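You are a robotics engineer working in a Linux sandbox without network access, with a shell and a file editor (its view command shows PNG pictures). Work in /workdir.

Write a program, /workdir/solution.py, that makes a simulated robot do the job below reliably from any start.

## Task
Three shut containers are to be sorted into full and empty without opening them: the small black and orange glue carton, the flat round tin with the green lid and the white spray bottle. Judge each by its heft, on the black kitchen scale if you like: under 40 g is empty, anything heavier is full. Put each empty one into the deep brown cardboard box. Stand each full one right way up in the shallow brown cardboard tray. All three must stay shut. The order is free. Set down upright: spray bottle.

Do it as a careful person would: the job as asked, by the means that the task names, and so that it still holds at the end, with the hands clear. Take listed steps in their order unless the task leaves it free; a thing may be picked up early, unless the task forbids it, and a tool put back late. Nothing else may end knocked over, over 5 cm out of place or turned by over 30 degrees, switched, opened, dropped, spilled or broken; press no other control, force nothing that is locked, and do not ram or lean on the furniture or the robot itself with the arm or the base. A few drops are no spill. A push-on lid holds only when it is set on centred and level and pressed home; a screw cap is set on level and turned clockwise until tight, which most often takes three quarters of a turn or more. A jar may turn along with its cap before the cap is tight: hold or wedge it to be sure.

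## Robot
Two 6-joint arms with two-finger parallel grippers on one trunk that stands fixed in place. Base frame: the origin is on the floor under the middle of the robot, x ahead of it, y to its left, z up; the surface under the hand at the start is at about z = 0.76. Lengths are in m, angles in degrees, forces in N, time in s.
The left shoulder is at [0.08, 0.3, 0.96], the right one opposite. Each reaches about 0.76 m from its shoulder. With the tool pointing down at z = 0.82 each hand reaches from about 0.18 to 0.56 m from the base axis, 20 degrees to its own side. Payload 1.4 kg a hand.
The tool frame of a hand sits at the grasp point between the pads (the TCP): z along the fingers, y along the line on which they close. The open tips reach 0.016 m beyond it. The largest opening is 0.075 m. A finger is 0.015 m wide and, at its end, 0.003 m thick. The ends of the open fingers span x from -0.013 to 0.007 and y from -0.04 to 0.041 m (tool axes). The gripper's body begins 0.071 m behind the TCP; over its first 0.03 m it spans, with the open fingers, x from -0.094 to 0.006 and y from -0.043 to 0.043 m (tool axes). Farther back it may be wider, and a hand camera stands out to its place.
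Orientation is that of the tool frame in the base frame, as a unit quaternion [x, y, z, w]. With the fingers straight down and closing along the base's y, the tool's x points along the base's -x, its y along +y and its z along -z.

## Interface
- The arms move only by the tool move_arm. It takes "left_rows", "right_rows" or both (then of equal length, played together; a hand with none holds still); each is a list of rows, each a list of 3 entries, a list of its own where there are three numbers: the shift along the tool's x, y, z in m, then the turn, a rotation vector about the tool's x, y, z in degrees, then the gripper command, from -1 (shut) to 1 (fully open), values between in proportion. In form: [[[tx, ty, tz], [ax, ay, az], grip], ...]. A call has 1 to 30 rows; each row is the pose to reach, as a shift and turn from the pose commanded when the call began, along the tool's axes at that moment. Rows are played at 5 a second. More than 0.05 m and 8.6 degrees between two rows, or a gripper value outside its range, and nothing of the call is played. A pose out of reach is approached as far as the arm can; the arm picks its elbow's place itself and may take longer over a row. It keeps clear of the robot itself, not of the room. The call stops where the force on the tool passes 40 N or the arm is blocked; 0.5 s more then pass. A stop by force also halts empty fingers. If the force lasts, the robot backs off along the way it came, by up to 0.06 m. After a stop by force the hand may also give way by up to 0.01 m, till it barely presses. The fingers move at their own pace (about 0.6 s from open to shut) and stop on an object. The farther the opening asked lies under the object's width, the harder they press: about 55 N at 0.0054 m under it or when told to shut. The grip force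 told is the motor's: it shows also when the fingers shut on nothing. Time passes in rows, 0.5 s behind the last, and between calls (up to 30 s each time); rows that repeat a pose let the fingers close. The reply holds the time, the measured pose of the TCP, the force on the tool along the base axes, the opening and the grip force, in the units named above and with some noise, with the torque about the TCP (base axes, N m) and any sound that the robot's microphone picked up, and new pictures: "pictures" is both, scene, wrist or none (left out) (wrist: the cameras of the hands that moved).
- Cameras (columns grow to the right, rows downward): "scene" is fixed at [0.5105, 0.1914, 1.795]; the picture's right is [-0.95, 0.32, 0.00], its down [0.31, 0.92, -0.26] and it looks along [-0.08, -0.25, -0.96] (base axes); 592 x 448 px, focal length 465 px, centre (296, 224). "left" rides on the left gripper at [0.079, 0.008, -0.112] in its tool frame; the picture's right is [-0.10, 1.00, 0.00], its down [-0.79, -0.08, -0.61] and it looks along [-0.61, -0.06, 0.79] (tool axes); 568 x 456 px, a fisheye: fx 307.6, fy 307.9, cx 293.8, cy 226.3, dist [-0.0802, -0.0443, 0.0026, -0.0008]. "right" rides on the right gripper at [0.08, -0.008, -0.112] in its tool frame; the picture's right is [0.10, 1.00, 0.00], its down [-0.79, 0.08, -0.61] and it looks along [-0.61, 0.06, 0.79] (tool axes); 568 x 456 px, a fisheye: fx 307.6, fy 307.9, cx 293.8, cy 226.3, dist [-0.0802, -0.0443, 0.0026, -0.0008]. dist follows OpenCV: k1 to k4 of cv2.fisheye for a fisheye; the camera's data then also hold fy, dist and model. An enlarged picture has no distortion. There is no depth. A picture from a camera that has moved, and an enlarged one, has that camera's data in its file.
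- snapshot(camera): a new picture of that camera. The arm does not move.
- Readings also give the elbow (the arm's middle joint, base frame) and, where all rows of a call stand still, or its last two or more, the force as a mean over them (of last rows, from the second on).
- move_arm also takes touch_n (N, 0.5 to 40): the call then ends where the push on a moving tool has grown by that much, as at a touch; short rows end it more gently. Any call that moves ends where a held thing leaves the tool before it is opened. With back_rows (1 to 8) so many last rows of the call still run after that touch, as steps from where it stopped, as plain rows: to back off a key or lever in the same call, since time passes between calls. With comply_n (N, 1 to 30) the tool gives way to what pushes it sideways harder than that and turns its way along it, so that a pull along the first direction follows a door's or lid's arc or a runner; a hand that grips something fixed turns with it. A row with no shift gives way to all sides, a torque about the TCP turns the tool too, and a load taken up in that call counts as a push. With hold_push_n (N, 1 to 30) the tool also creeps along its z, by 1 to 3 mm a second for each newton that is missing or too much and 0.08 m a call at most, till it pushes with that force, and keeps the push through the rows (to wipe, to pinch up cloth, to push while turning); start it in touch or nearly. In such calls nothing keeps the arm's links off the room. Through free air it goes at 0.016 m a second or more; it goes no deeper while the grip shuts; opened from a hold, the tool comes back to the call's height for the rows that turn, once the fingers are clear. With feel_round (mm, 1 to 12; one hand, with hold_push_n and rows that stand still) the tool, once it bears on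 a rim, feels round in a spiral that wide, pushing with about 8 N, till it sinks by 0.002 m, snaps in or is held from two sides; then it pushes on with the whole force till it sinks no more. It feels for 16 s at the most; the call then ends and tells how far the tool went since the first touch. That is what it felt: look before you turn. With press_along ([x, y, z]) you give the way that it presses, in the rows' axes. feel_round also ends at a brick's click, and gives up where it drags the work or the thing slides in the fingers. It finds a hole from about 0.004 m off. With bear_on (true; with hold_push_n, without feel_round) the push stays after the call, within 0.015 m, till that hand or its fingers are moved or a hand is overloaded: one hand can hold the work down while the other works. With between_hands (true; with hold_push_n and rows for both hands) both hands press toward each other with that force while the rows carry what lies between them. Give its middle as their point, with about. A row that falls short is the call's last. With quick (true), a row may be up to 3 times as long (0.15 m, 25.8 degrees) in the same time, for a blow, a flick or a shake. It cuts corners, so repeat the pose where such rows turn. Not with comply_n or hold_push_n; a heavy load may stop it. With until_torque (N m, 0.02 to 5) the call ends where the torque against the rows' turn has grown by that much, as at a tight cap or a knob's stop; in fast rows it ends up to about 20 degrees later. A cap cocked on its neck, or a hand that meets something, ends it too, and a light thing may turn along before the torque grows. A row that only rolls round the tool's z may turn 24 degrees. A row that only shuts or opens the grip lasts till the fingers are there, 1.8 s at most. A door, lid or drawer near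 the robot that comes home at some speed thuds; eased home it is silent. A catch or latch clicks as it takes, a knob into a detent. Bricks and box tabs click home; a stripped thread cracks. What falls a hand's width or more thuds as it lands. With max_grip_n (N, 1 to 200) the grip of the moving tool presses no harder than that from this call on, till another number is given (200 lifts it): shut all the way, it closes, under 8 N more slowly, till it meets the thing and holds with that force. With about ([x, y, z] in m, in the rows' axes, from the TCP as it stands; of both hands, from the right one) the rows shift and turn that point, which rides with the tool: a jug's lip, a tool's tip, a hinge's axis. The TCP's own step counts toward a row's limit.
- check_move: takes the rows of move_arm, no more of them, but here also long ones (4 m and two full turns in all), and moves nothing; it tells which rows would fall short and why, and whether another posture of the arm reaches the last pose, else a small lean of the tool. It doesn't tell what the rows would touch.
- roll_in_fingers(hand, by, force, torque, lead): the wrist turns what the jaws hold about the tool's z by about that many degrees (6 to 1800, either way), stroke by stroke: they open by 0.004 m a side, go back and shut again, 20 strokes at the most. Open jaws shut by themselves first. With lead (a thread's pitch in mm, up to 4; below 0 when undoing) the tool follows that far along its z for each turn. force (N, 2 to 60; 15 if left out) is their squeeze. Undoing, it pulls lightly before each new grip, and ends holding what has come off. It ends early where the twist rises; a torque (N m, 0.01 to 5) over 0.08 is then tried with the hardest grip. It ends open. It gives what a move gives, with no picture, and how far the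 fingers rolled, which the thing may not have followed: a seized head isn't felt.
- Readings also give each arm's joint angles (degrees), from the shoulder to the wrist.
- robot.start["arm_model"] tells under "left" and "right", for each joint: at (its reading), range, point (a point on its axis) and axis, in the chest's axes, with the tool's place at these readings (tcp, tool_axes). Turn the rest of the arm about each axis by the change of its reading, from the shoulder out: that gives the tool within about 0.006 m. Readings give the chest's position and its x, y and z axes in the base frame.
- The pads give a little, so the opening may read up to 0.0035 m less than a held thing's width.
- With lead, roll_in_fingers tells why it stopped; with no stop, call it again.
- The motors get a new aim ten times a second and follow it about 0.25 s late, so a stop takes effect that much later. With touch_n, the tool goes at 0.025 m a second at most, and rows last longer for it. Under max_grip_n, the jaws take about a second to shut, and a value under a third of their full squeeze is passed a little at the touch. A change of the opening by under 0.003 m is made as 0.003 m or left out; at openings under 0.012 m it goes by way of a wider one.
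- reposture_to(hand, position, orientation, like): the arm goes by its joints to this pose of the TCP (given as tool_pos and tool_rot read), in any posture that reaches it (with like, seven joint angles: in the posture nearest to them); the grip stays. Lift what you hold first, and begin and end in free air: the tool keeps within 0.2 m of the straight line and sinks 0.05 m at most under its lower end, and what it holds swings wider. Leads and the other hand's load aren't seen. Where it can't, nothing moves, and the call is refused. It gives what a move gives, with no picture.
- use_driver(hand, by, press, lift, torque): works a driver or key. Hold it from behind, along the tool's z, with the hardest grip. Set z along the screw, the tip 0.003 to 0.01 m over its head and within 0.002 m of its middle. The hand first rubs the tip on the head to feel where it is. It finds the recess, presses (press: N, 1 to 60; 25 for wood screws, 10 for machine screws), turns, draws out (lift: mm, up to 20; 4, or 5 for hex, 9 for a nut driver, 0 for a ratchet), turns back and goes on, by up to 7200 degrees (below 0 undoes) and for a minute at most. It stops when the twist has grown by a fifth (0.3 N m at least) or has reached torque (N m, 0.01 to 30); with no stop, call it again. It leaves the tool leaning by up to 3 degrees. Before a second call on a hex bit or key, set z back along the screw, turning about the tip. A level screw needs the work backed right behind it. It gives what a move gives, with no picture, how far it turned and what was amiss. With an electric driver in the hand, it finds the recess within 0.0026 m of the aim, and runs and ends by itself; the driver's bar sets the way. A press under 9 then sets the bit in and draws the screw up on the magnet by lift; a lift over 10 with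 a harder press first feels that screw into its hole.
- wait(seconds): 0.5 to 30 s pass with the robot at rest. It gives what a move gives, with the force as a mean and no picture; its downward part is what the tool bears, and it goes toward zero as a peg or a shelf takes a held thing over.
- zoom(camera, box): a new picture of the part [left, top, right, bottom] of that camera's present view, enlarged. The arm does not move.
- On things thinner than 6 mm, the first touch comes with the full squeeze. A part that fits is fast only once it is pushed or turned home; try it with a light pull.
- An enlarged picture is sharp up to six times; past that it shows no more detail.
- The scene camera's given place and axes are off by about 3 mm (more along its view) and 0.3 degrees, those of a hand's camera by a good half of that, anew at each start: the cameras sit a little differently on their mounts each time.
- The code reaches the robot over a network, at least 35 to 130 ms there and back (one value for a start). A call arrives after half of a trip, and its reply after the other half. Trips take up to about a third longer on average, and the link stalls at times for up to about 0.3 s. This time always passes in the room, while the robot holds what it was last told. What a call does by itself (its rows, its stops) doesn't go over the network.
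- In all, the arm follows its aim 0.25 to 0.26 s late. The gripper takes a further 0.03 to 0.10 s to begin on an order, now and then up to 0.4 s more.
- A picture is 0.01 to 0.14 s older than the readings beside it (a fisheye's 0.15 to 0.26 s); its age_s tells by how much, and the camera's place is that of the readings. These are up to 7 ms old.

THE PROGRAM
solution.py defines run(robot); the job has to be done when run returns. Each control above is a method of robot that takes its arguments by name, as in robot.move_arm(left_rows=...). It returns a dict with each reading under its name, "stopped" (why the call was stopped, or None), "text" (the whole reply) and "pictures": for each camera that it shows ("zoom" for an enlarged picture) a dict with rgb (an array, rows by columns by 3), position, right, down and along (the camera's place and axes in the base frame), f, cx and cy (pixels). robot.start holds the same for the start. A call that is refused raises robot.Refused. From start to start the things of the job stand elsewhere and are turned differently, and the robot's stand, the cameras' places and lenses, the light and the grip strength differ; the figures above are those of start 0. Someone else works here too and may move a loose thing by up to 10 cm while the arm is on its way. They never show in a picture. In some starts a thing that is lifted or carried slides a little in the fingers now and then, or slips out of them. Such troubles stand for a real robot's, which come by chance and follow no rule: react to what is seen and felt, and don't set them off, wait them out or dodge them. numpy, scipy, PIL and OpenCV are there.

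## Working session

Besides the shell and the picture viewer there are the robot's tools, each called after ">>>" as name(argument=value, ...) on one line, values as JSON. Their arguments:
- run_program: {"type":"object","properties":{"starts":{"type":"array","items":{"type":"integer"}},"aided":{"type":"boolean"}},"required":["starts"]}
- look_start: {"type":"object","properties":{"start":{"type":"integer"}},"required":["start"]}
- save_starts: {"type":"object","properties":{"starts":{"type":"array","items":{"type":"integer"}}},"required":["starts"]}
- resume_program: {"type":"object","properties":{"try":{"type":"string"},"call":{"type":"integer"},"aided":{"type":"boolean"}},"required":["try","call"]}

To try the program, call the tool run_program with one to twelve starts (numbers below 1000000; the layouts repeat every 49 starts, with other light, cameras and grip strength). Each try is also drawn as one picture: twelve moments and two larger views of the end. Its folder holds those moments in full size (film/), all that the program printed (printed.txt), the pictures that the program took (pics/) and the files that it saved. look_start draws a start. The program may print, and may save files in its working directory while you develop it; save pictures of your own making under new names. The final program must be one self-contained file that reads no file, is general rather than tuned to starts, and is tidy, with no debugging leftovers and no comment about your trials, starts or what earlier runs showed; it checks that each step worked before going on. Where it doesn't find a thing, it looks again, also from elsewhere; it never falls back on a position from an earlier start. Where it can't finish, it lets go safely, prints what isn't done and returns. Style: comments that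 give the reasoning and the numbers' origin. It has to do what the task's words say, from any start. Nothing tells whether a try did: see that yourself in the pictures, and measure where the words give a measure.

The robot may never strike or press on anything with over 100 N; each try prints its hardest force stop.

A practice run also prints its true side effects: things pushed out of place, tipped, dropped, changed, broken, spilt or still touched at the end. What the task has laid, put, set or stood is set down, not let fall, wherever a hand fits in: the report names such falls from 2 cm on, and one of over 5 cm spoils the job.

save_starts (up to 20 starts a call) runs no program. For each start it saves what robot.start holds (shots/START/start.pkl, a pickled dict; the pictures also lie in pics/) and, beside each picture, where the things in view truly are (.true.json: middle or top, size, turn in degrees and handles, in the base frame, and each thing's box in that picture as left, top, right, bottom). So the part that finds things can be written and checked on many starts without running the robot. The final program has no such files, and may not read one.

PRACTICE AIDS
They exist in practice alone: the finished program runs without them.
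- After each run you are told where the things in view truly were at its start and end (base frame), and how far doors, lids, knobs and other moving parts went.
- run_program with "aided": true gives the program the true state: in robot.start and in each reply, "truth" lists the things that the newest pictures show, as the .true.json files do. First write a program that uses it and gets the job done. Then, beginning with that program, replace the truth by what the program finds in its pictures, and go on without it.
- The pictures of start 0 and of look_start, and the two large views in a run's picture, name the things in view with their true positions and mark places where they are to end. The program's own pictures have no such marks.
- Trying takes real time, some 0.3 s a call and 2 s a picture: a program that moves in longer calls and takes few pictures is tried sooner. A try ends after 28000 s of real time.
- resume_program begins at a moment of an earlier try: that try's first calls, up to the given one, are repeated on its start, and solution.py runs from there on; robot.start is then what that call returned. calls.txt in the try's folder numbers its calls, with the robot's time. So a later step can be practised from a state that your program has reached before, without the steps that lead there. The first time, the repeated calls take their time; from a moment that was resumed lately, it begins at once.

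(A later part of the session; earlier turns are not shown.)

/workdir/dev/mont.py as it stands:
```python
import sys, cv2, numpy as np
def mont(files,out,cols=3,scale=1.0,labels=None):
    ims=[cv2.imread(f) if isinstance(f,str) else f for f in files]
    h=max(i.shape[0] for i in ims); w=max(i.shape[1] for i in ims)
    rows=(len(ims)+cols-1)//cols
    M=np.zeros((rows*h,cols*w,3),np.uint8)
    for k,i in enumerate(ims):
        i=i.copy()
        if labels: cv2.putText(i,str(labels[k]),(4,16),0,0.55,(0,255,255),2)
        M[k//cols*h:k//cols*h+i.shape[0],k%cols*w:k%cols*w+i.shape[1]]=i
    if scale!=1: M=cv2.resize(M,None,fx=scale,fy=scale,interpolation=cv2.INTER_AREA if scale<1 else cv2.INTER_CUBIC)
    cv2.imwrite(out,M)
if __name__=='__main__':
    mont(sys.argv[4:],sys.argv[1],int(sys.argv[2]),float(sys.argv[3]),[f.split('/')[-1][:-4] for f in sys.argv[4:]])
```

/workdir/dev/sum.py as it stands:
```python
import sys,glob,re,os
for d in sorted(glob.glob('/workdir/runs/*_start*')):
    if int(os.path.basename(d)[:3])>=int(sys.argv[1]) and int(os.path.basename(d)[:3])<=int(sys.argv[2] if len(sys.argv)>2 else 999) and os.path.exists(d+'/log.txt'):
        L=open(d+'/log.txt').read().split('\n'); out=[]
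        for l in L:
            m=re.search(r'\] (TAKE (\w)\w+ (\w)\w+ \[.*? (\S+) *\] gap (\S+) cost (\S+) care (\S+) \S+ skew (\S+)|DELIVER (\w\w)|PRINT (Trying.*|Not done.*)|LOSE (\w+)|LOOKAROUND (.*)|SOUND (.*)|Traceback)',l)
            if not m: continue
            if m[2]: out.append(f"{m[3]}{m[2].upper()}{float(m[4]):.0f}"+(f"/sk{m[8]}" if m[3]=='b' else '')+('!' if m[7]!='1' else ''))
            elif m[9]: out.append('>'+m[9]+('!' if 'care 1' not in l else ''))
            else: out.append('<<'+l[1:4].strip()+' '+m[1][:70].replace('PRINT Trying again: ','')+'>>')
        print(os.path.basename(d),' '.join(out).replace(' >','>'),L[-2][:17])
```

>>> run_program(starts=[98,99,110,111,112,113,114,115,116,117,118,119])

```text
start 98: the program ran to its end; ended at 525 s after 264 calls; force stops 0; side effects: none; picture: runs/035_start98/film.png
truly, at the start (base frame, m): glue box middle [0.405, -0.13, 0.773], turned 92.0 degrees; packing box middle [0.53, -0.27, 0.802], turned 90.0 degrees; needle tin middle [0.6, -0.1, 0.768], turned 90.0 degrees; carton lid top [0.587, 0.18, 0.764], turned -89.0 degrees; spray bottle middle [0.623, 0.0, 0.895], turned 180.0 degrees; glue box flap middle [0.407, -0.18, 0.777], turned to 90.0 degrees (shut 90.0, open 0.0); box lid middle [0.587, 0.18, 0.772], turned -89.0 degrees; tin lid middle [0.6, -0.1, 0.774], turned 90.0 degrees; spray bottle trigger middle [0.659, 0.0, 0.985], turned to -0.0 degrees (shut 0.0, open 20.0)
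truly, at the end (base frame, m): glue box middle [0.528, -0.295, 0.777], turned -90.0 degrees; packing box middle [0.53, -0.27, 0.802], turned 90.0 degrees; needle tin middle [0.59, 0.127, 0.771], turned -121.0 degrees; carton lid top [0.587, 0.18, 0.764], turned -90.0 degrees; spray bottle middle [0.581, 0.23, 0.899], turned 135.0 degrees
truly, parts that move: glue box flap turns from 90 (shut) to 0 (open) degrees: 90 at the start, 90 to 90 on the way, 90 at the end; spray bottle trigger turns from 0 (shut) to 20 (open) degrees: -0 at the start, -0 to -0 on the way, -0 at the end; kitchen scale tare button slides from 0 (shut) to 2 (open) mm: -0 at the start, -0 to -0 on the way, -0 at the end
calls 264 time 525.0 cpu 97

start 99: the program ran to its end; ended at 508 s after 270 calls; force stops 0; side effects: none; picture: runs/035_start99/film.png
truly, at the start (base frame, m): glue box middle [0.428, 0.083, 0.773], turned -32.0 degrees; packing box middle [0.427, -0.226, 0.802], turned 27.0 degrees; carton lid top [0.465, 0.319, 0.764], turned 137.0 degrees; spray bottle middle [0.614, 0.062, 0.895], turned -87.0 degrees; kitchen scale middle [0.48, -0.47, 0.769], turned -90.0 degrees; kitchen scale tare button middle [0.394, -0.525, 0.779], slid to -0.0 (shut 0.0, open 0.002); slotted base middle [0.67, -0.31, 0.763], turned 94.0 degrees; glue box flap middle [0.385, 0.109, 0.777], turned to 90.0 degrees (shut 90.0, open 0.0); tin lid middle [0.55, -0.05, 0.774], turned 90.0 degrees; engraved panel middle [0.708, -0.473, 0.761], turned 96.0 degrees; spray bottle trigger middle [0.612, 0.099, 0.985], turned to -0.0 degrees (shut 0.0, open 20.0); box lid middle [0.465, 0.319, 0.772], turned 137.0 degrees; napkin holder middle [0.715, -0.075, 0.797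], turned 93.0 degrees; plain panel middle [0.698, -0.597, 0.761], turned 85.0 degrees
truly, at the end (base frame, m): glue box middle [0.431, -0.224, 0.777], turned -152.0 degrees; packing box middle [0.427, -0.226, 0.802], turned 27.0 degrees; needle tin middle [0.502, 0.288, 0.771], turned 166.0 degrees; carton lid top [0.465, 0.319, 0.764], turned 137.0 degrees; spray bottle middle [0.436, 0.354, 0.899], turned -13.0 degrees; spray bottle trigger middle [0.401, 0.362, 0.989], turned to -0.0 degrees (shut 0.0, open 20.0)
truly, parts that move: kitchen scale tare button slides from 0 (shut) to 2 (open) mm: -0 at the start, -0 to -0 on the way, -0 at the end; glue box flap turns from 90 (shut) to 0 (open) degrees: 90 at the start, 90 to 90 on the way, 90 at the end; spray bottle trigger turns from 0 (shut) to 20 (open) degrees: -0 at the start, -0 to -0 on the way, -0 at the end
calls 270 time 507.3 cpu 104

start 110: the program ran to its end; ended at 420 s after 229 calls; force stops 0; side effects: none; picture: runs/035_start110/film.png
truly, at the start (base frame, m): glue box middle [0.446, -0.04, 0.773], turned 70.0 degrees; packing box middle [0.494, -0.274, 0.802], turned 176.0 degrees; needle tin middle [0.6, -0.1, 0.768], turned 90.0 degrees; carton lid top [0.489, 0.285, 0.764], turned -110.0 degrees; spray bottle middle [0.666, 0.096, 0.895], turned 72.0 degrees; box lid middle [0.489, 0.285, 0.772], turned -110.0 degrees; glue box flap middle [0.429, -0.088, 0.777], turned to 90.0 degrees (shut 90.0, open 0.0); kitchen scale middle [0.53, -0.52, 0.769], turned -90.0 degrees; kitchen scale tare button middle [0.444, -0.575, 0.779], slid to -0.0 (shut 0.0, open 0.002); tin lid middle [0.6, -0.1, 0.774], turned 90.0 degrees; mixing cup middle [0.7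, 0.25, 0.781], turned 90.0 degrees; slotted base middle [0.72, -0.36, 0.763], turned 94.0 degrees; spray bottle trigger middle [0.655, 0.061, 0.985], turned to -0.0 degrees (shut 0.0, open 20.0); glue cap middle [0.77, 0.306, 0.771], turned -144.0 degrees; napkin holder middle [0.765, -0.125, 0.797], turned 93.0 degrees; napkin holder middle [0.765, 0.125, 0.797], turned 88.0 degrees
truly, at the end (base frame, m): glue box middle [0.49, -0.275, 0.777], turned -4.0 degrees; packing box middle [0.494, -0.274, 0.802], turned 176.0 degrees; needle tin middle [0.463, 0.216, 0.771], turned 129.0 degrees; carton lid top [0.489, 0.285, 0.764], turned -111.0 degrees; spray bottle middle [0.499, 0.314, 0.899], turned 41.0 degrees
truly, parts that move: glue box flap turns from 90 (shut) to 0 (open) degrees: 90 at the start, 90 to 90 on the way, 90 at the end; kitchen scale tare button slides from 0 (shut) to 2 (open) mm: -0 at the start, -0 to -0 on the way, -0 at the end; spray bottle trigger turns from 0 (shut) to 20 (open) degrees: -0 at the start, -0 to -0 on the way, -0 at the end
calls 229 time 419.7 cpu 83

start 111: the program ran to its end; ended at 525 s after 267 calls; force stops 0; side effects: none; picture: runs/035_start111/film.png
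truly, at the start (base frame, m): glue box middle [0.471, 0.004, 0.773], turned 84.0 degrees; packing box middle [0.483, -0.239, 0.802], turned -56.0 degrees; carton lid top [0.452, 0.32, 0.764], turned -45.0 degrees; spray bottle middle [0.568, 0.081, 0.895], turned -50.0 degrees; kitchen scale middle [0.48, -0.47, 0.769], turned -90.0 degrees; kitchen scale tare button middle [0.394, -0.525, 0.779], slid to -0.0 (shut 0.0, open 0.002); glue box flap middle [0.465, -0.046, 0.777], turned to 90.0 degrees (shut 90.0, open 0.0); slotted base middle [0.67, -0.31, 0.763], turned 94.0 degrees; tin lid middle [0.55, -0.05, 0.774], turned 90.0 degrees; spray bottle trigger middle [0.545, 0.109, 0.985], turned to -0.0 degrees (shut 0.0, open 20.0); engraved panel middle [0.708, -0.473, 0.761], turned 96.0 degrees; box lid middle [0.452, 0.32, 0.772], turned -45.0 degrees; napkin holder middle [0.715, -0.075, 0.797], turned 93.0 degrees; plain panel middle [0.698, -0.597, 0.761], turned 85.0 degrees
truly, at the end (base frame, m): glue box middle [0.459, -0.21, 0.777], turned -56.0 degrees; packing box middle [0.483, -0.239, 0.802], turned -56.0 degrees; needle tin middle [0.496, 0.279, 0.771], turned 149.0 degrees; carton lid top [0.452, 0.32, 0.764], turned -46.0 degrees; spray bottle middle [0.419, 0.354, 0.899], turned -16.0 degrees; spray bottle trigger middle [0.384, 0.364, 0.989], turned to -0.0 degrees (shut 0.0, open 20.0)
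truly, parts that move: kitchen scale tare button slides from 0 (shut) to 2 (open) mm: -0 at the start, -0 to -0 on the way, -0 at the end; glue box flap turns from 90 (shut) to 0 (open) degrees: 90 at the start, 90 to 90 on the way, 90 at the end; spray bottle trigger turns from 0 (shut) to 20 (open) degrees: -0 at the start, -0 to -0 on the way, -0 at the end
calls 267 time 524.8 cpu 104

start 112: the program ran to its end; ended at 545 s after 275 calls; force stops 0; side effects: none; picture: runs/035_start112/film.png
truly, at the start (base frame, m): glue box middle [0.547, 0.035, 0.773], turned 98.0 degrees; packing box middle [0.515, -0.255, 0.802], turned -166.0 degrees; needle tin middle [0.65, -0.05, 0.768], turned 90.0 degrees; carton lid top [0.555, 0.324, 0.764], turned -33.0 degrees; spray bottle middle [0.679, 0.091, 0.895], turned -149.0 degrees; box lid middle [0.555, 0.324, 0.772], turned -33.0 degrees; kitchen scale tare button middle [0.494, -0.525, 0.779], slid to -0.0 (shut 0.0, open 0.002); kitchen scale middle [0.58, -0.47, 0.769], turned -90.0 degrees; glue box flap middle [0.555, -0.015, 0.777], turned to 90.0 degrees (shut 90.0, open 0.0); mixing cup middle [0.75, 0.3, 0.781], turned 90.0 degrees; tin lid middle [0.65, -0.05, 0.774], turned 90.0 degrees; spray bottle trigger middle [0.71, 0.11, 0.985], turned to -0.0 degrees (shut 0.0, open 20.0); slotted base middle [0.77, -0.31, 0.763], turned 94.0 degrees; glue cap middle [0.82, 0.356, 0.771], turned -144.0 degrees; napkin holder middle [0.815, 0.175, 0.797], turned 88.0 degrees
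truly, at the end (base frame, m): glue box middle [0.477, -0.265, 0.777], turned 14.0 degrees; packing box middle [0.515, -0.255, 0.802], turned -166.0 degrees; spray bottle middle [0.597, 0.289, 0.899], turned -169.0 degrees
truly, parts that move: kitchen scale tare button slides from 0 (shut) to 2 (open) mm: -0 at the start, -0 to -0 on the way, -0 at the end; glue box flap turns from 90 (shut) to 0 (open) degrees: 90 at the start, 90 to 90 on the way, 90 at the end; spray bottle trigger turns from 0 (shut) to 20 (open) degrees: -0 at the start, -0 to -0 on the way, -0 at the end
calls 275 time 544.2 cpu 101

start 113: the program ran to its end; ended at 458 s after 245 calls; force stops 0; side effects: none; picture: runs/035_start113/film.png
truly, at the start (base frame, m): glue box middle [0.364, 0.028, 0.773], turned 145.0 degrees; packing box middle [0.37, -0.211, 0.802], turned -25.0 degrees; needle tin middle [0.5, -0.05, 0.768], turned 90.0 degrees; carton lid top [0.415, 0.282, 0.764], turned -28.0 degrees; spray bottle middle [0.523, 0.05, 0.895], turned 180.0 degrees; kitchen scale middle [0.43, -0.47, 0.769], turned -90.0 degrees; kitchen scale tare button middle [0.344, -0.525, 0.779], slid to -0.0 (shut 0.0, open 0.002); slotted base middle [0.62, -0.31, 0.763], turned 94.0 degrees; tin lid middle [0.5, -0.05, 0.774], turned 90.0 degrees; glue box flap middle [0.406, -0.001, 0.777], turned to 90.0 degrees (shut 90.0, open 0.0); spray bottle trigger middle [0.559, 0.05, 0.985], turned to -0.0 degrees (shut 0.0, open 20.0); engraved panel middle [0.658, -0.473, 0.761], turned 96.0 degrees; box lid middle [0.415, 0.282, 0.772], turned -28.0 degrees; napkin holder middle [0.665, -0.075, 0.797], turned 93.0 degrees; plain panel middle [0.648, -0.597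, 0.761], turned 85.0 degrees; napkin holder middle [0.742, -0.077, 0.797], turned 89.0 degrees
truly, at the end (base frame, m): glue box middle [0.366, -0.211, 0.777], turned 155.0 degrees; packing box middle [0.37, -0.211, 0.802], turned -25.0 degrees; needle tin middle [0.466, 0.257, 0.771], turned 108.0 degrees; carton lid top [0.416, 0.282, 0.764], turned -28.0 degrees; spray bottle middle [0.37, 0.304, 0.899], turned -163.0 degrees
truly, parts that move: kitchen scale tare button slides from 0 (shut) to 2 (open) mm: -0 at the start, -0 to -0 on the way, -0 at the end; glue box flap turns from 90 (shut) to 0 (open) degrees: 90 at the start, 90 to 90 on the way, 90 at the end; spray bottle trigger turns from 0 (shut) to 20 (open) degrees: -0 at the start, -0 to -0 on the way, -0 at the end
calls 245 time 457.2 cpu 98

start 114: the program ran to its end; ended at 457 s after 239 calls; force stops 0; side effects: none; picture: runs/035_start114/film.png
truly, at the start (base frame, m): glue box middle [0.447, 0.0, 0.773], turned -180.0 degrees; packing box middle [0.39, -0.212, 0.802], turned -84.0 degrees; needle tin middle [0.55, -0.05, 0.768], turned 90.0 degrees; carton lid top [0.465, 0.34, 0.764], turned -64.0 degrees; spray bottle middle [0.445, 0.127, 0.895], turned 45.0 degrees; kitchen scale middle [0.48, -0.47, 0.769], turned -90.0 degrees; kitchen scale tare button middle [0.394, -0.525, 0.779], slid to -0.0 (shut 0.0, open 0.002); slotted base middle [0.67, -0.31, 0.763], turned 94.0 degrees; tin lid middle [0.55, -0.05, 0.774], turned 90.0 degrees; glue box flap middle [0.497, 0.0, 0.777], turned to 90.0 degrees (shut 90.0, open 0.0); box lid middle [0.465, 0.34, 0.772], turned -64.0 degrees; engraved panel middle [0.708, -0.473, 0.761], turned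 96.0 degrees; napkin holder middle [0.715, -0.075, 0.797], turned 93.0 degrees; plain panel middle [0.698, -0.597, 0.761], turned 85.0 degrees
truly, at the end (base frame, m): glue box middle [0.39, -0.222, 0.777], turned 97.0 degrees; packing box middle [0.39, -0.212, 0.802], turned -83.0 degrees; needle tin middle [0.489, 0.285, 0.771], turned -139.0 degrees; carton lid top [0.465, 0.34, 0.764], turned -64.0 degrees; spray bottle middle [0.438, 0.384, 0.899], turned -19.0 degrees; spray bottle trigger middle [0.403, 0.396, 0.989], turned to -0.0 degrees (shut 0.0, open 20.0)
truly, parts that move: kitchen scale tare button slides from 0 (shut) to 2 (open) mm: -0 at the start, -0 to -0 on the way, -0 at the end; glue box flap turns from 90 (shut) to 0 (open) degrees: 90 at the start, 90 to 90 on the way, 90 at the end; spray bottle trigger turns from 0 (shut) to 20 (open) degrees: -0 at the start, -0 to -0 on the way, -0 at the end
calls 239 time 456.4 cpu 93

start 115: the program ran to its end; ended at 454 s after 237 calls; force stops 0; side effects: none; picture: runs/035_start115/film.png
truly, at the start (base frame, m): glue box middle [0.373, -0.066, 0.773], turned -2.0 degrees; packing box middle [0.476, -0.244, 0.802], turned 100.0 degrees; carton lid top [0.469, 0.242, 0.764], turned -31.0 degrees; spray bottle middle [0.618, 0.073, 0.895], turned -177.0 degrees; kitchen scale middle [0.48, -0.47, 0.769], turned -90.0 degrees; kitchen scale tare button middle [0.394, -0.525, 0.779], slid to -0.0 (shut 0.0, open 0.002); glue box flap middle [0.323, -0.065, 0.777], turned to 90.0 degrees (shut 90.0, open 0.0); slotted base middle [0.67, -0.31, 0.763], turned 94.0 degrees; tin lid middle [0.55, -0.05, 0.774], turned 90.0 degrees; box lid middle [0.469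, 0.242, 0.772], turned -31.0 degrees; engraved panel middle [0.708, -0.473, 0.761], turned 96.0 degrees; napkin holder middle [0.715, -0.075, 0.797], turned 93.0 degrees; spray bottle trigger middle [0.655, 0.075, 0.985], turned to -0.0 degrees (shut 0.0, open 20.0); plain panel middle [0.698, -0.597, 0.761], turned 85.0 degrees
truly, at the end (base frame, m): glue box middle [0.471, -0.236, 0.777], turned -80.0 degrees; packing box middle [0.476, -0.244, 0.802], turned 100.0 degrees; needle tin middle [0.41, 0.279, 0.771], turned 119.0 degrees; carton lid top [0.47, 0.242, 0.764], turned -31.0 degrees; spray bottle middle [0.509, 0.216, 0.899], turned -167.0 degrees
truly, parts that move: kitchen scale tare button slides from 0 (shut) to 2 (open) mm: -0 at the start, -0 to -0 on the way, -0 at the end; glue box flap turns from 90 (shut) to 0 (open) degrees: 90 at the start, 90 to 90 on the way, 90 at the end; spray bottle trigger turns from 0 (shut) to 20 (open) degrees: -0 at the start, -0 to -0 on the way, -0 at the end
calls 237 time 454.3 cpu 93

start 116: the program ran to its end; ended at 458 s after 246 calls; force stops 0; side effects: none; picture: runs/035_start116/film.png
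truly, at the start (base frame, m): glue box middle [0.366, -0.045, 0.773], turned -39.0 degrees; packing box middle [0.421, -0.254, 0.802], turned 166.0 degrees; needle tin middle [0.55, -0.1, 0.768], turned 90.0 degrees; carton lid top [0.467, 0.253, 0.764], turned 126.0 degrees; spray bottle middle [0.594, 0.028, 0.895], turned 171.0 degrees; box lid middle [0.467, 0.253, 0.772], turned 126.0 degrees; kitchen scale middle [0.48, -0.52, 0.769], turned -90.0 degrees; tin lid middle [0.55, -0.1, 0.774], turned 90.0 degrees; mixing cup middle [0.65, 0.25, 0.781], turned 90.0 degrees; kitchen scale tare button middle [0.394, -0.575, 0.779], slid to -0.0 (shut 0.0, open 0.002); slotted base middle [0.67, -0.36, 0.763], turned 94.0 degrees; glue box flap middle [0.326, -0.014, 0.777], turned to 90.0 degrees (shut 90.0, open 0.0); glue cap middle [0.72, 0.306, 0.771], turned -144.0 degrees; napkin holder middle [0.715, 0.125, 0.797], turned 88.0 degrees; napkin holder middle [0.715, -0.125, 0.797], turned 93.0 degrees; spray bottle trigger middle [0.631, 0.022, 0.985], turned to -0.0 degrees (shut 0.0, open 20.0)
truly, at the end (base frame, m): glue box middle [0.396, -0.25, 0.777], turned 166.0 degrees; packing box middle [0.421, -0.254, 0.802], turned 166.0 degrees; needle tin middle [0.497, 0.201, 0.771], turned 141.0 degrees; carton lid top [0.467, 0.253, 0.764], turned 126.0 degrees; spray bottle middle [0.433, 0.291, 0.899], turned 170.0 degrees
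truly, parts that move: kitchen scale tare button slides from 0 (shut) to 2 (open) mm: -0 at the start, -0 to -0 on the way, -0 at the end; glue box flap turns from 90 (shut) to 0 (open) degrees: 90 at the start, 90 to 90 on the way, 90 at the end; spray bottle trigger turns from 0 (shut) to 20 (open) degrees: -0 at the start, -0 to -0 on the way, -0 at the end
calls 246 time 457.9 cpu 93

start 117: the program ran to its end; ended at 491 s after 261 calls; force stops 0; side effects: none; picture: runs/035_start117/film.png
truly, at the start (base frame, m): glue box middle [0.422, 0.033, 0.773], turned -156.0 degrees; packing box middle [0.51, -0.236, 0.802], turned -66.0 degrees; needle tin middle [0.55, -0.05, 0.768], turned 90.0 degrees; carton lid top [0.508, 0.267, 0.764], turned -112.0 degrees; spray bottle middle [0.587, 0.065, 0.895], turned -163.0 degrees; box lid middle [0.508, 0.267, 0.772], turned -112.0 degrees; kitchen scale middle [0.48, -0.47, 0.769], turned -90.0 degrees; kitchen scale tare button middle [0.394, -0.525, 0.779], slid to -0.0 (shut 0.0, open 0.002); mixing cup middle [0.65, 0.3, 0.781], turned 90.0 degrees; glue box flap middle [0.468, 0.054, 0.777], turned to 90.0 degrees (shut 90.0, open 0.0); slotted base middle [0.67, -0.31, 0.763], turned 94.0 degrees; tin lid middle [0.55, -0.05, 0.774], turned 90.0 degrees; spray bottle trigger middle [0.622, 0.076, 0.985], turned to -0.0 degrees (shut 0.0, open 20.0); glue cap middle [0.72, 0.356, 0.771], turned -144.0 degrees; napkin holder middle [0.715, 0.175, 0.797], turned 88.0 degrees; engraved panel middle [0.708, -0.473, 0.761], turned 96.0 degrees
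truly, at the end (base frame, m): glue box middle [0.514, -0.243, 0.777], turned 114.0 degrees; packing box middle [0.51, -0.236, 0.802], turned -66.0 degrees; needle tin middle [0.481, 0.205, 0.771], turned 92.0 degrees; carton lid top [0.508, 0.267, 0.764], turned -112.0 degrees; spray bottle middle [0.52, 0.302, 0.899], turned -143.0 degrees
truly, parts that move: kitchen scale tare button slides from 0 (shut) to 2 (open) mm: -0 at the start, -0 to -0 on the way, -0 at the end; glue box flap turns from 90 (shut) to 0 (open) degrees: 90 at the start, 90 to 90 on the way, 90 at the end; spray bottle trigger turns from 0 (shut) to 20 (open) degrees: -0 at the start, -0 to -0 on the way, -0 at the end
calls 261 time 490.2 cpu 89

start 118: the program ran to its end; ended at 458 s after 238 calls; force stops 0; side effects: none; picture: runs/035_start118/film.png
truly, at the start (base frame, m): glue box middle [0.39, 0.116, 0.773], turned -118.0 degrees; packing box middle [0.413, -0.183, 0.802], turned -20.0 degrees; needle tin middle [0.5, 0.0, 0.768], turned 90.0 degrees; carton lid top [0.405, 0.327, 0.764], turned -28.0 degrees; spray bottle middle [0.56, 0.128, 0.895], turned 111.0 degrees; box lid middle [0.405, 0.327, 0.772], turned -28.0 degrees; kitchen scale middle [0.43, -0.42, 0.769], turned -90.0 degrees; glue box flap middle [0.413, 0.161, 0.777], turned to 90.0 degrees (shut 90.0, open 0.0); kitchen scale tare button middle [0.344, -0.475, 0.779], slid to -0.0 (shut 0.0, open 0.002); mixing cup middle [0.6, 0.35, 0.781], turned 90.0 degrees; slotted base middle [0.62, -0.26, 0.763], turned 94.0 degrees; spray bottle trigger middle [0.573, 0.093, 0.985], turned to -0.0 degrees (shut 0.0, open 20.0); napkin holder middle [0.665, 0.225, 0.797], turned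 88.0 degrees; engraved panel middle [0.658, -0.423, 0.761], turned 96.0 degrees; glue cap middle [0.67, 0.406, 0.771], turned -144.0 degrees; tin lid middle [0.5, 0.0, 0.774], turned 90.0 degrees
truly, at the end (base frame, m): glue box middle [0.416, -0.188, 0.777], turned 159.0 degrees; packing box middle [0.413, -0.183, 0.802], turned -20.0 degrees; spray bottle middle [0.445, 0.298, 0.899], turned -179.0 degrees
truly, parts that move: glue box flap turns from 90 (shut) to 0 (open) degrees: 90 at the start, 90 to 90 on the way, 90 at the end; kitchen scale tare button slides from 0 (shut) to 2 (open) mm: -0 at the start, -0 to -0 on the way, -0 at the end; spray bottle trigger turns from 0 (shut) to 20 (open) degrees: -0 at the start, -0 to -0 on the way, -0 at the end
calls 238 time 457.4 cpu 97

start 119: the program ran to its end; ended at 411 s after 227 calls; force stops 0; side effects: none; picture: runs/035_start119/film.png
truly, at the start (base frame, m): glue box middle [0.376, -0.05, 0.773], turned 52.0 degrees; packing box middle [0.427, -0.287, 0.802], turned 77.0 degrees; needle tin middle [0.55, -0.1, 0.768], turned 90.0 degrees; carton lid top [0.407, 0.206, 0.764], turned 84.0 degrees; spray bottle middle [0.604, 0.124, 0.895], turned -142.0 degrees; box lid middle [0.407, 0.206, 0.772], turned 84.0 degrees; glue box flap middle [0.346, -0.091, 0.777], turned to 90.0 degrees (shut 90.0, open 0.0); kitchen scale middle [0.48, -0.52, 0.769], turned -90.0 degrees; tin lid middle [0.55, -0.1, 0.774], turned 90.0 degrees; mixing cup middle [0.65, 0.25, 0.781], turned 90.0 degrees; kitchen scale tare button middle [0.394, -0.575, 0.779], slid to -0.0 (shut 0.0, open 0.002); spray bottle trigger middle [0.633, 0.146, 0.985], turned to -0.0 degrees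 (shut 0.0, open 20.0); slotted base middle [0.67, -0.36, 0.763], turned 94.0 degrees; glue cap middle [0.72, 0.306, 0.771], turned -144.0 degrees; napkin holder middle [0.715, 0.125, 0.797], turned 88.0 degrees; napkin holder middle [0.715, -0.125, 0.797], turned 93.0 degrees
truly, at the end (base frame, m): glue box middle [0.421, -0.297, 0.777], turned 77.0 degrees; packing box middle [0.427, -0.287, 0.802], turned 77.0 degrees; needle tin middle [0.398, 0.135, 0.771], turned 159.0 degrees; carton lid top [0.407, 0.206, 0.764], turned 84.0 degrees; spray bottle middle [0.414, 0.263, 0.899], turned -126.0 degrees; spray bottle trigger middle [0.436, 0.293, 0.989], turned to -0.0 degrees (shut 0.0, open 20.0)
truly, parts that move: glue box flap turns from 90 (shut) to 0 (open) degrees: 90 at the start, 90 to 90 on the way, 90 at the end; kitchen scale tare button slides from 0 (shut) to 2 (open) mm: -0 at the start, -0 to -0 on the way, -0 at the end; spray bottle trigger turns from 0 (shut) to 20 (open) degrees: -0 at the start, -0 to -0 on the way, -0 at the end
calls 227 time 410.4 cpu 78
```

```bash
cd /workdir; python3 dev/sum.py 35; for s in 98 99 112 118; do echo == $s; cat runs/035_start$s/printed.txt | tail -8; done; ls runs/035_start112/film | tail -4
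```

```text
035_start110 cR20>sc cR20 <<70 LOSE carton>> <<70 the carton isn't where it was.>> cR10>bo tR25>sc tR45>tr bR88/sk-10>tr [229 419.7 c 83] 
035_start111 cL20>ta cR10>sc cR20>bo tR38>sc tR25>ta tL25>tr! bL60/sk0>tr [267 524.8 c104] 
035_start112 cL40 <<43 LOSE carton>> <<43 the carton isn't where it was.>> cL30>ta cR-20>sc cR50>bo! tR38>sc tR25>ta tL25>tr bL75/sk170>tr [275 544.2 c101] 
035_start113 cR0>sc cR0>bo tR10>sc tR25>ta tL31>tr bL48/sk-180>tr [245 457.2 c 98] 
035_start114 cR10>sc cR10>bo tR25>sc bL60/sk-10>tr tR25>ta tL38>tr [239 456.4 c 93] 
035_start115 cR40 <<41 LOSE carton>> <<41 the carton isn't where it was.>> cR10>sc cR10>bo tR18>sc tR25>ta tL25>tr bL60/sk-180>tr [237 454.3 c 93] 
035_start116 cR0>sc cR10 <<72 LOSE carton>> <<72 the carton isn't where it was.>> cR-10>bo tR25>sc tR25>ta tL25>tr bL60/sk-180>tr [246 457.9 c 93] 
035_start117 cR20>sc cR10>bo bL60/sk-180>tr <<156 LOSE bottle>> tL45>ta tR25>sc tR45>tr <<224 the tin has slipped out.>> <<224 LOSE tin>> tR45>tr>tr [261 490.2 c 89] 
035_start118 cR20>sc cR0>bo tR25>sc tR25>ta tL25>tr bL60/sk-180>tr [238 457.4 c 97] 
035_start119 <<38 LOOKAROUND ['scale']>> cR10>sc cR10>bo tR18>sc tR25>tr bR75/sk-180>tr [227 410.4 c 78] 
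035_start98 <<35 LOOKAROUND ['scale']>> cR-10>sc cR20>bo bL75/sk-180>tr tR25!>ta <<180 the tin has slipped out.>> <<180 LOSE tin>> <<181 the right arm can't reach along its way.>> tR45!>sc tR25>ta tL45>tr [264 525.0 c 97] 
035_start99 cR30 <<41 LOSE carton>> <<41 the carton isn't where it was.>> cR0>sc>sc cR0>bo tR25>sc tR25>ta tL25>tr bL60/sk20>tr [270 507.3 c104] 
== 98
calls 264 time 525.0 cpu 97
== 99
calls 270 time 507.3 cpu 104
== 112
calls 275 time 544.2 cpu 101
== 118
calls 238 time 457.4 cpu 97
08_352s.png
09_443s.png
10_498s.png
11_545s.png
```

```bash
cd /workdir; python3 dev/mont.py /tmp/m.png 2 1.0 runs/035_start112/film/11_*.png runs/035_start118/film/11_*.png runs/035_start117/film/11_*.png runs/035_start98/film/11_*.png; ls runs/035_start112/pics | tail -3; tail -12 runs/035_start112/log.txt | cut -c1-200; echo; tail -12 runs/035_start118/log.txt | cut -c1-200
```

```text
308_scene.png
309_zoom.json
309_zoom.png
[260 524.8 c100]       creep [591.6 293.9   2.3] miss [ 1.8 -0.   6.9] [-0.3 -0.3 -0.5] load 7.8 heft 7.4 gap 23.8
[261 525.6 c100]       creep [591.9 293.4   2.3] miss [ 2.  -0.5 11.9] [-0.7 -0.4 -0.7] load 7.8 heft 7.2 gap 23.8
[262 526.4 c100]       creep [592.7 293.7   2.5] miss [ 2.9 -0.2 17.2] [-1.1 -0.5 -1. ] load 7.8 heft 6.9 gap 23.8
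[263 527.2 c100]       creep [593.7 293.7   2.1] miss [ 3.8 -0.2 21.8] [-1.3 -0.6 -1.3] load 7.8 heft 6.5 gap 23.8
[263 527.2 c100] LOWERED -1.9
[269 535.6 c100]    go left [ 513.   276.5 1029.3   11.8   77.5] miss [-0.7  0.2 -0.4  0.  -0.1] load 0.0 heft 0.1 gap 58.9
[270 535.6 c100] look left bottle dpose [ 0.2  0.2 -0.6 -0.  -0.1] dthing [ 3.1 -6. ] bottle:0.83/0.60 bottle[596.2 288.5 764. ]@-168
[275 544.2 c101]    sightings scene bottle [(1.85, [588.0, 285.0])]
[275 544.2 c101] survey box:0.59/1.00 tray:0.83/0.93 scale:0.70/1.00 bottle:0.89/1.00 tin:0.71/1.00 carton:0.91/1.00
[275 544.2 c101]       bottle[587.6 285.4 764. ]@-168
[275 544.2 c101] PRINT All three are sorted.
[275 544.2 c101] END

[222 440.0 c 96]       creep [454.  289.5   1.3] miss [-0.3 -0.5 -1.5] [0.1 0.1 0. ] load 7.9 heft 8.5 gap 24.0
[223 440.8 c 96]       creep [456.1 289.9   0.4] miss [ 1.9 -0.1  2.5] [-0.1  0.1 -0.8] load 7.9 heft 7.6 gap 24.0
[224 441.6 c 96]       creep [458.  289.8  -0.5] miss [ 3.9 -0.2  6.6] [-0.1 -0.5 -0.8] load 7.9 heft 7.4 gap 24.0
[225 442.4 c 96]       creep [459.8 290.1  -1. ] miss [ 5.8  0.1 11. ] [-0.3 -0.7 -1.1] load 7.9 heft 6.9 gap 24.0
[225 442.4 c 96] LOWERED -5.0
[231 450.0 c 96]    go left [ 385.9  287.9 1046.3    1.2   61.7] miss [-1.8  1.6  0.6  0.3  0.3] load 0.0 heft 0.0 gap 58.8
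[232 450.0 c 97] look left bottle dpose [ 1.  -0.5  1.3  0.1  0.1] dthing [-5.2 -2.4] bottle:0.84/0.58 bottle[454.  286.6 764. ]@-179
[238 457.4 c 97]    sightings scene bottle [(1.79, [448.0, 285.0])]
[238 457.4 c 97] survey tray:0.83/1.00 box:0.51/1.00 scale:0.58/1.00 bottle:0.81/1.00 carton:0.71/1.00 tin:1.00/0.68
[238 457.4 c 97]       bottle[448.3 285.1 764. ]@-178
[238 457.4 c 97] PRINT All three are sorted.
[238 457.4 c 97] END
```

View /tmp/m.png

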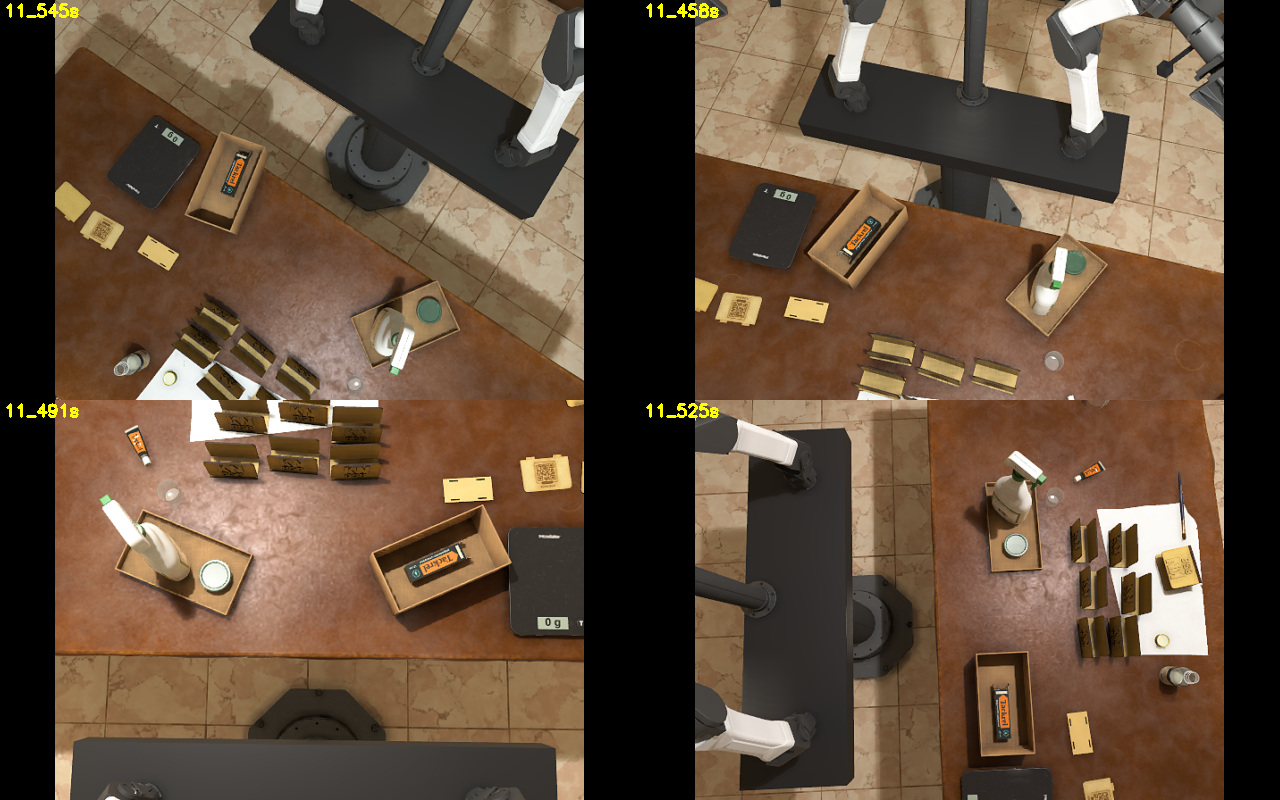

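```bash
cd /workdir; grep -n -i "lid\|upturn\|slipped\|PRINT" runs/035_start117/log.txt | cut -c1-220 | tail -20; echo; grep -n -i "lid\|upturn\|slipped\|PRINT" runs/035_start98/log.txt | cut -c1-220 | tail -20; ls runs/035_start117/pics | grep png | tail -30 | tr '\n' ' '; ls runs/035_start117/film
```

```text
46:[ 64 141.7 c 47] PRINT The carton weighs 6 g.
90:[111 232.8 c 58] PRINT The bottle weighs about 795 g.
182:[210 385.2 c 77] PRINT The tin weighs 57 g.
197:[224 418.6 c 81] PRINT Trying again: the tin has slipped out.
232:[261 490.2 c 89] PRINT All three are sorted.

50:[ 70 165.2 c 51] PRINT The carton weighs 6 g.
95:[118 261.0 c 62] PRINT The bottle weighs about 804 g.
153:[180 341.6 c 71] PRINT Trying again: the tin has slipped out.
155:[181 343.0 c 71] PRINT Trying again: the right arm can't reach along its way.
183:[214 405.0 c 81] PRINT The tin weighs 57 g.
231:[264 525.0 c 97] PRINT All three are sorted.
184_zoom.png 187_left.png 191_left.png 197_scene.png 206_left.png 211_scene.png 214_right.png 217_right.png 225_scene.png 226_right.png 235_right.png 238_right.png 239_zoom.png 240_zoom.png 241_right.png 244_scene.png 246_right.png 249_right.png 261_scene.png 262_zoom.png 264_right.png 267_right.png 276_scene.png 277_right.png 279_scene.png 280_right.png 288_right.png 293_scene.png 294_zoom.png 295_zoom.png 00_0s.png
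01_21s.png
02_70s.png
03_92s.png
04_130s.png
05_160s.png
06_219s.png
07_267s.png
08_353s.png
09_418s.png
10_489s.png
11_491s.png
```

View /workdir/runs/035_start117/film.png

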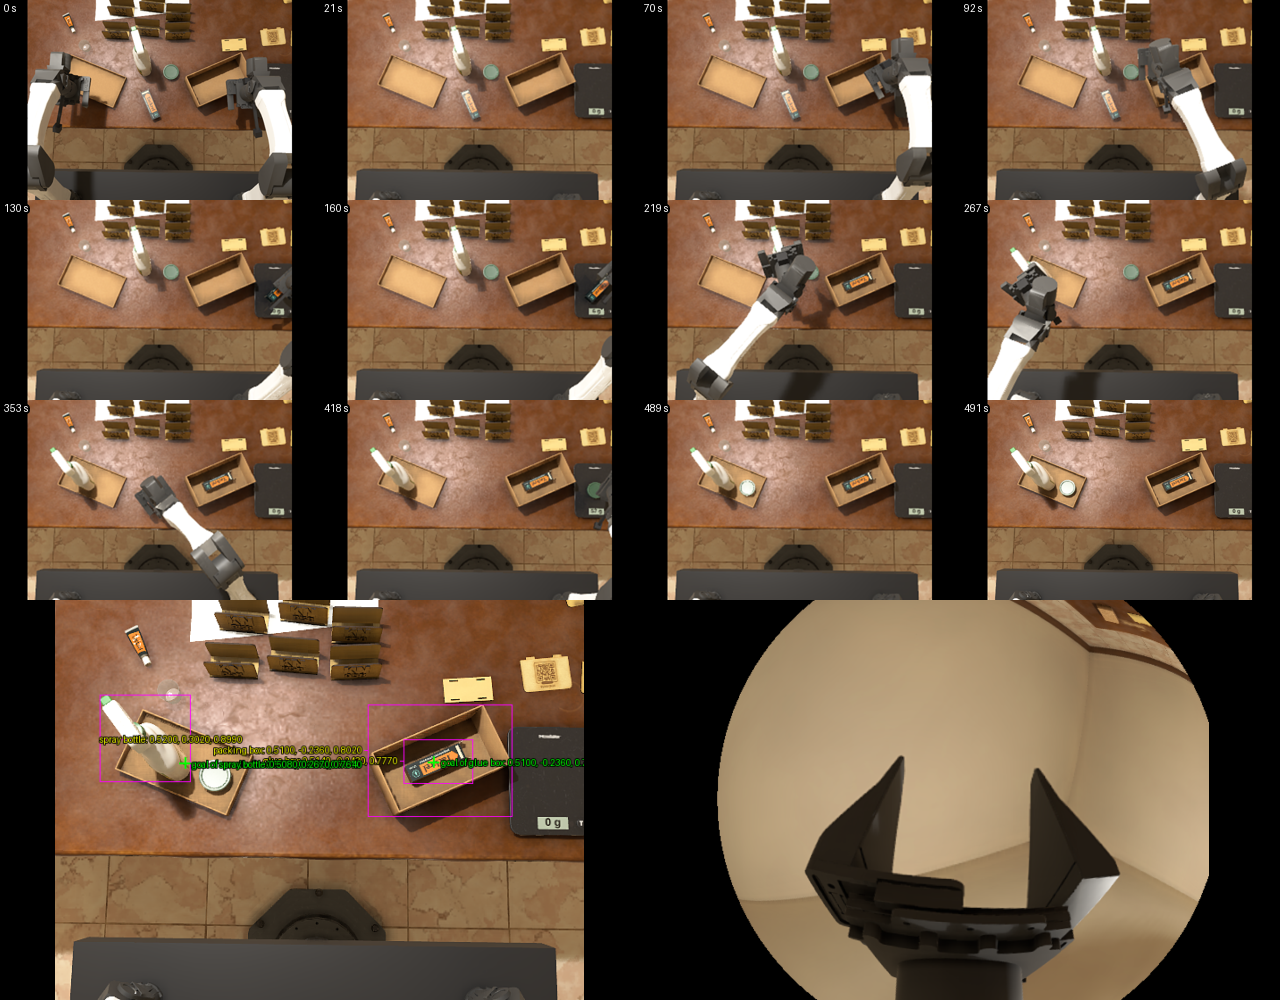

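```bash
cd /workdir; ls runs/035_start98/pics | grep png | tail -8 | tr '\n' ' '; P=runs/035_start117/pics; Q=runs/035_start98/pics; a=$(ls $Q/*left.png | tail -1); b=$(ls $Q/*zoom.png | tail -2 | head -1); python3 dev/mont.py /tmp/m.png 2 0.9 $P/288_right.png $P/295_zoom.png $a $b
```

```text
272_right.png 276_scene.png 279_left.png 282_left.png 289_scene.png 290_left.png 297_left.png 301_scene.png 
```

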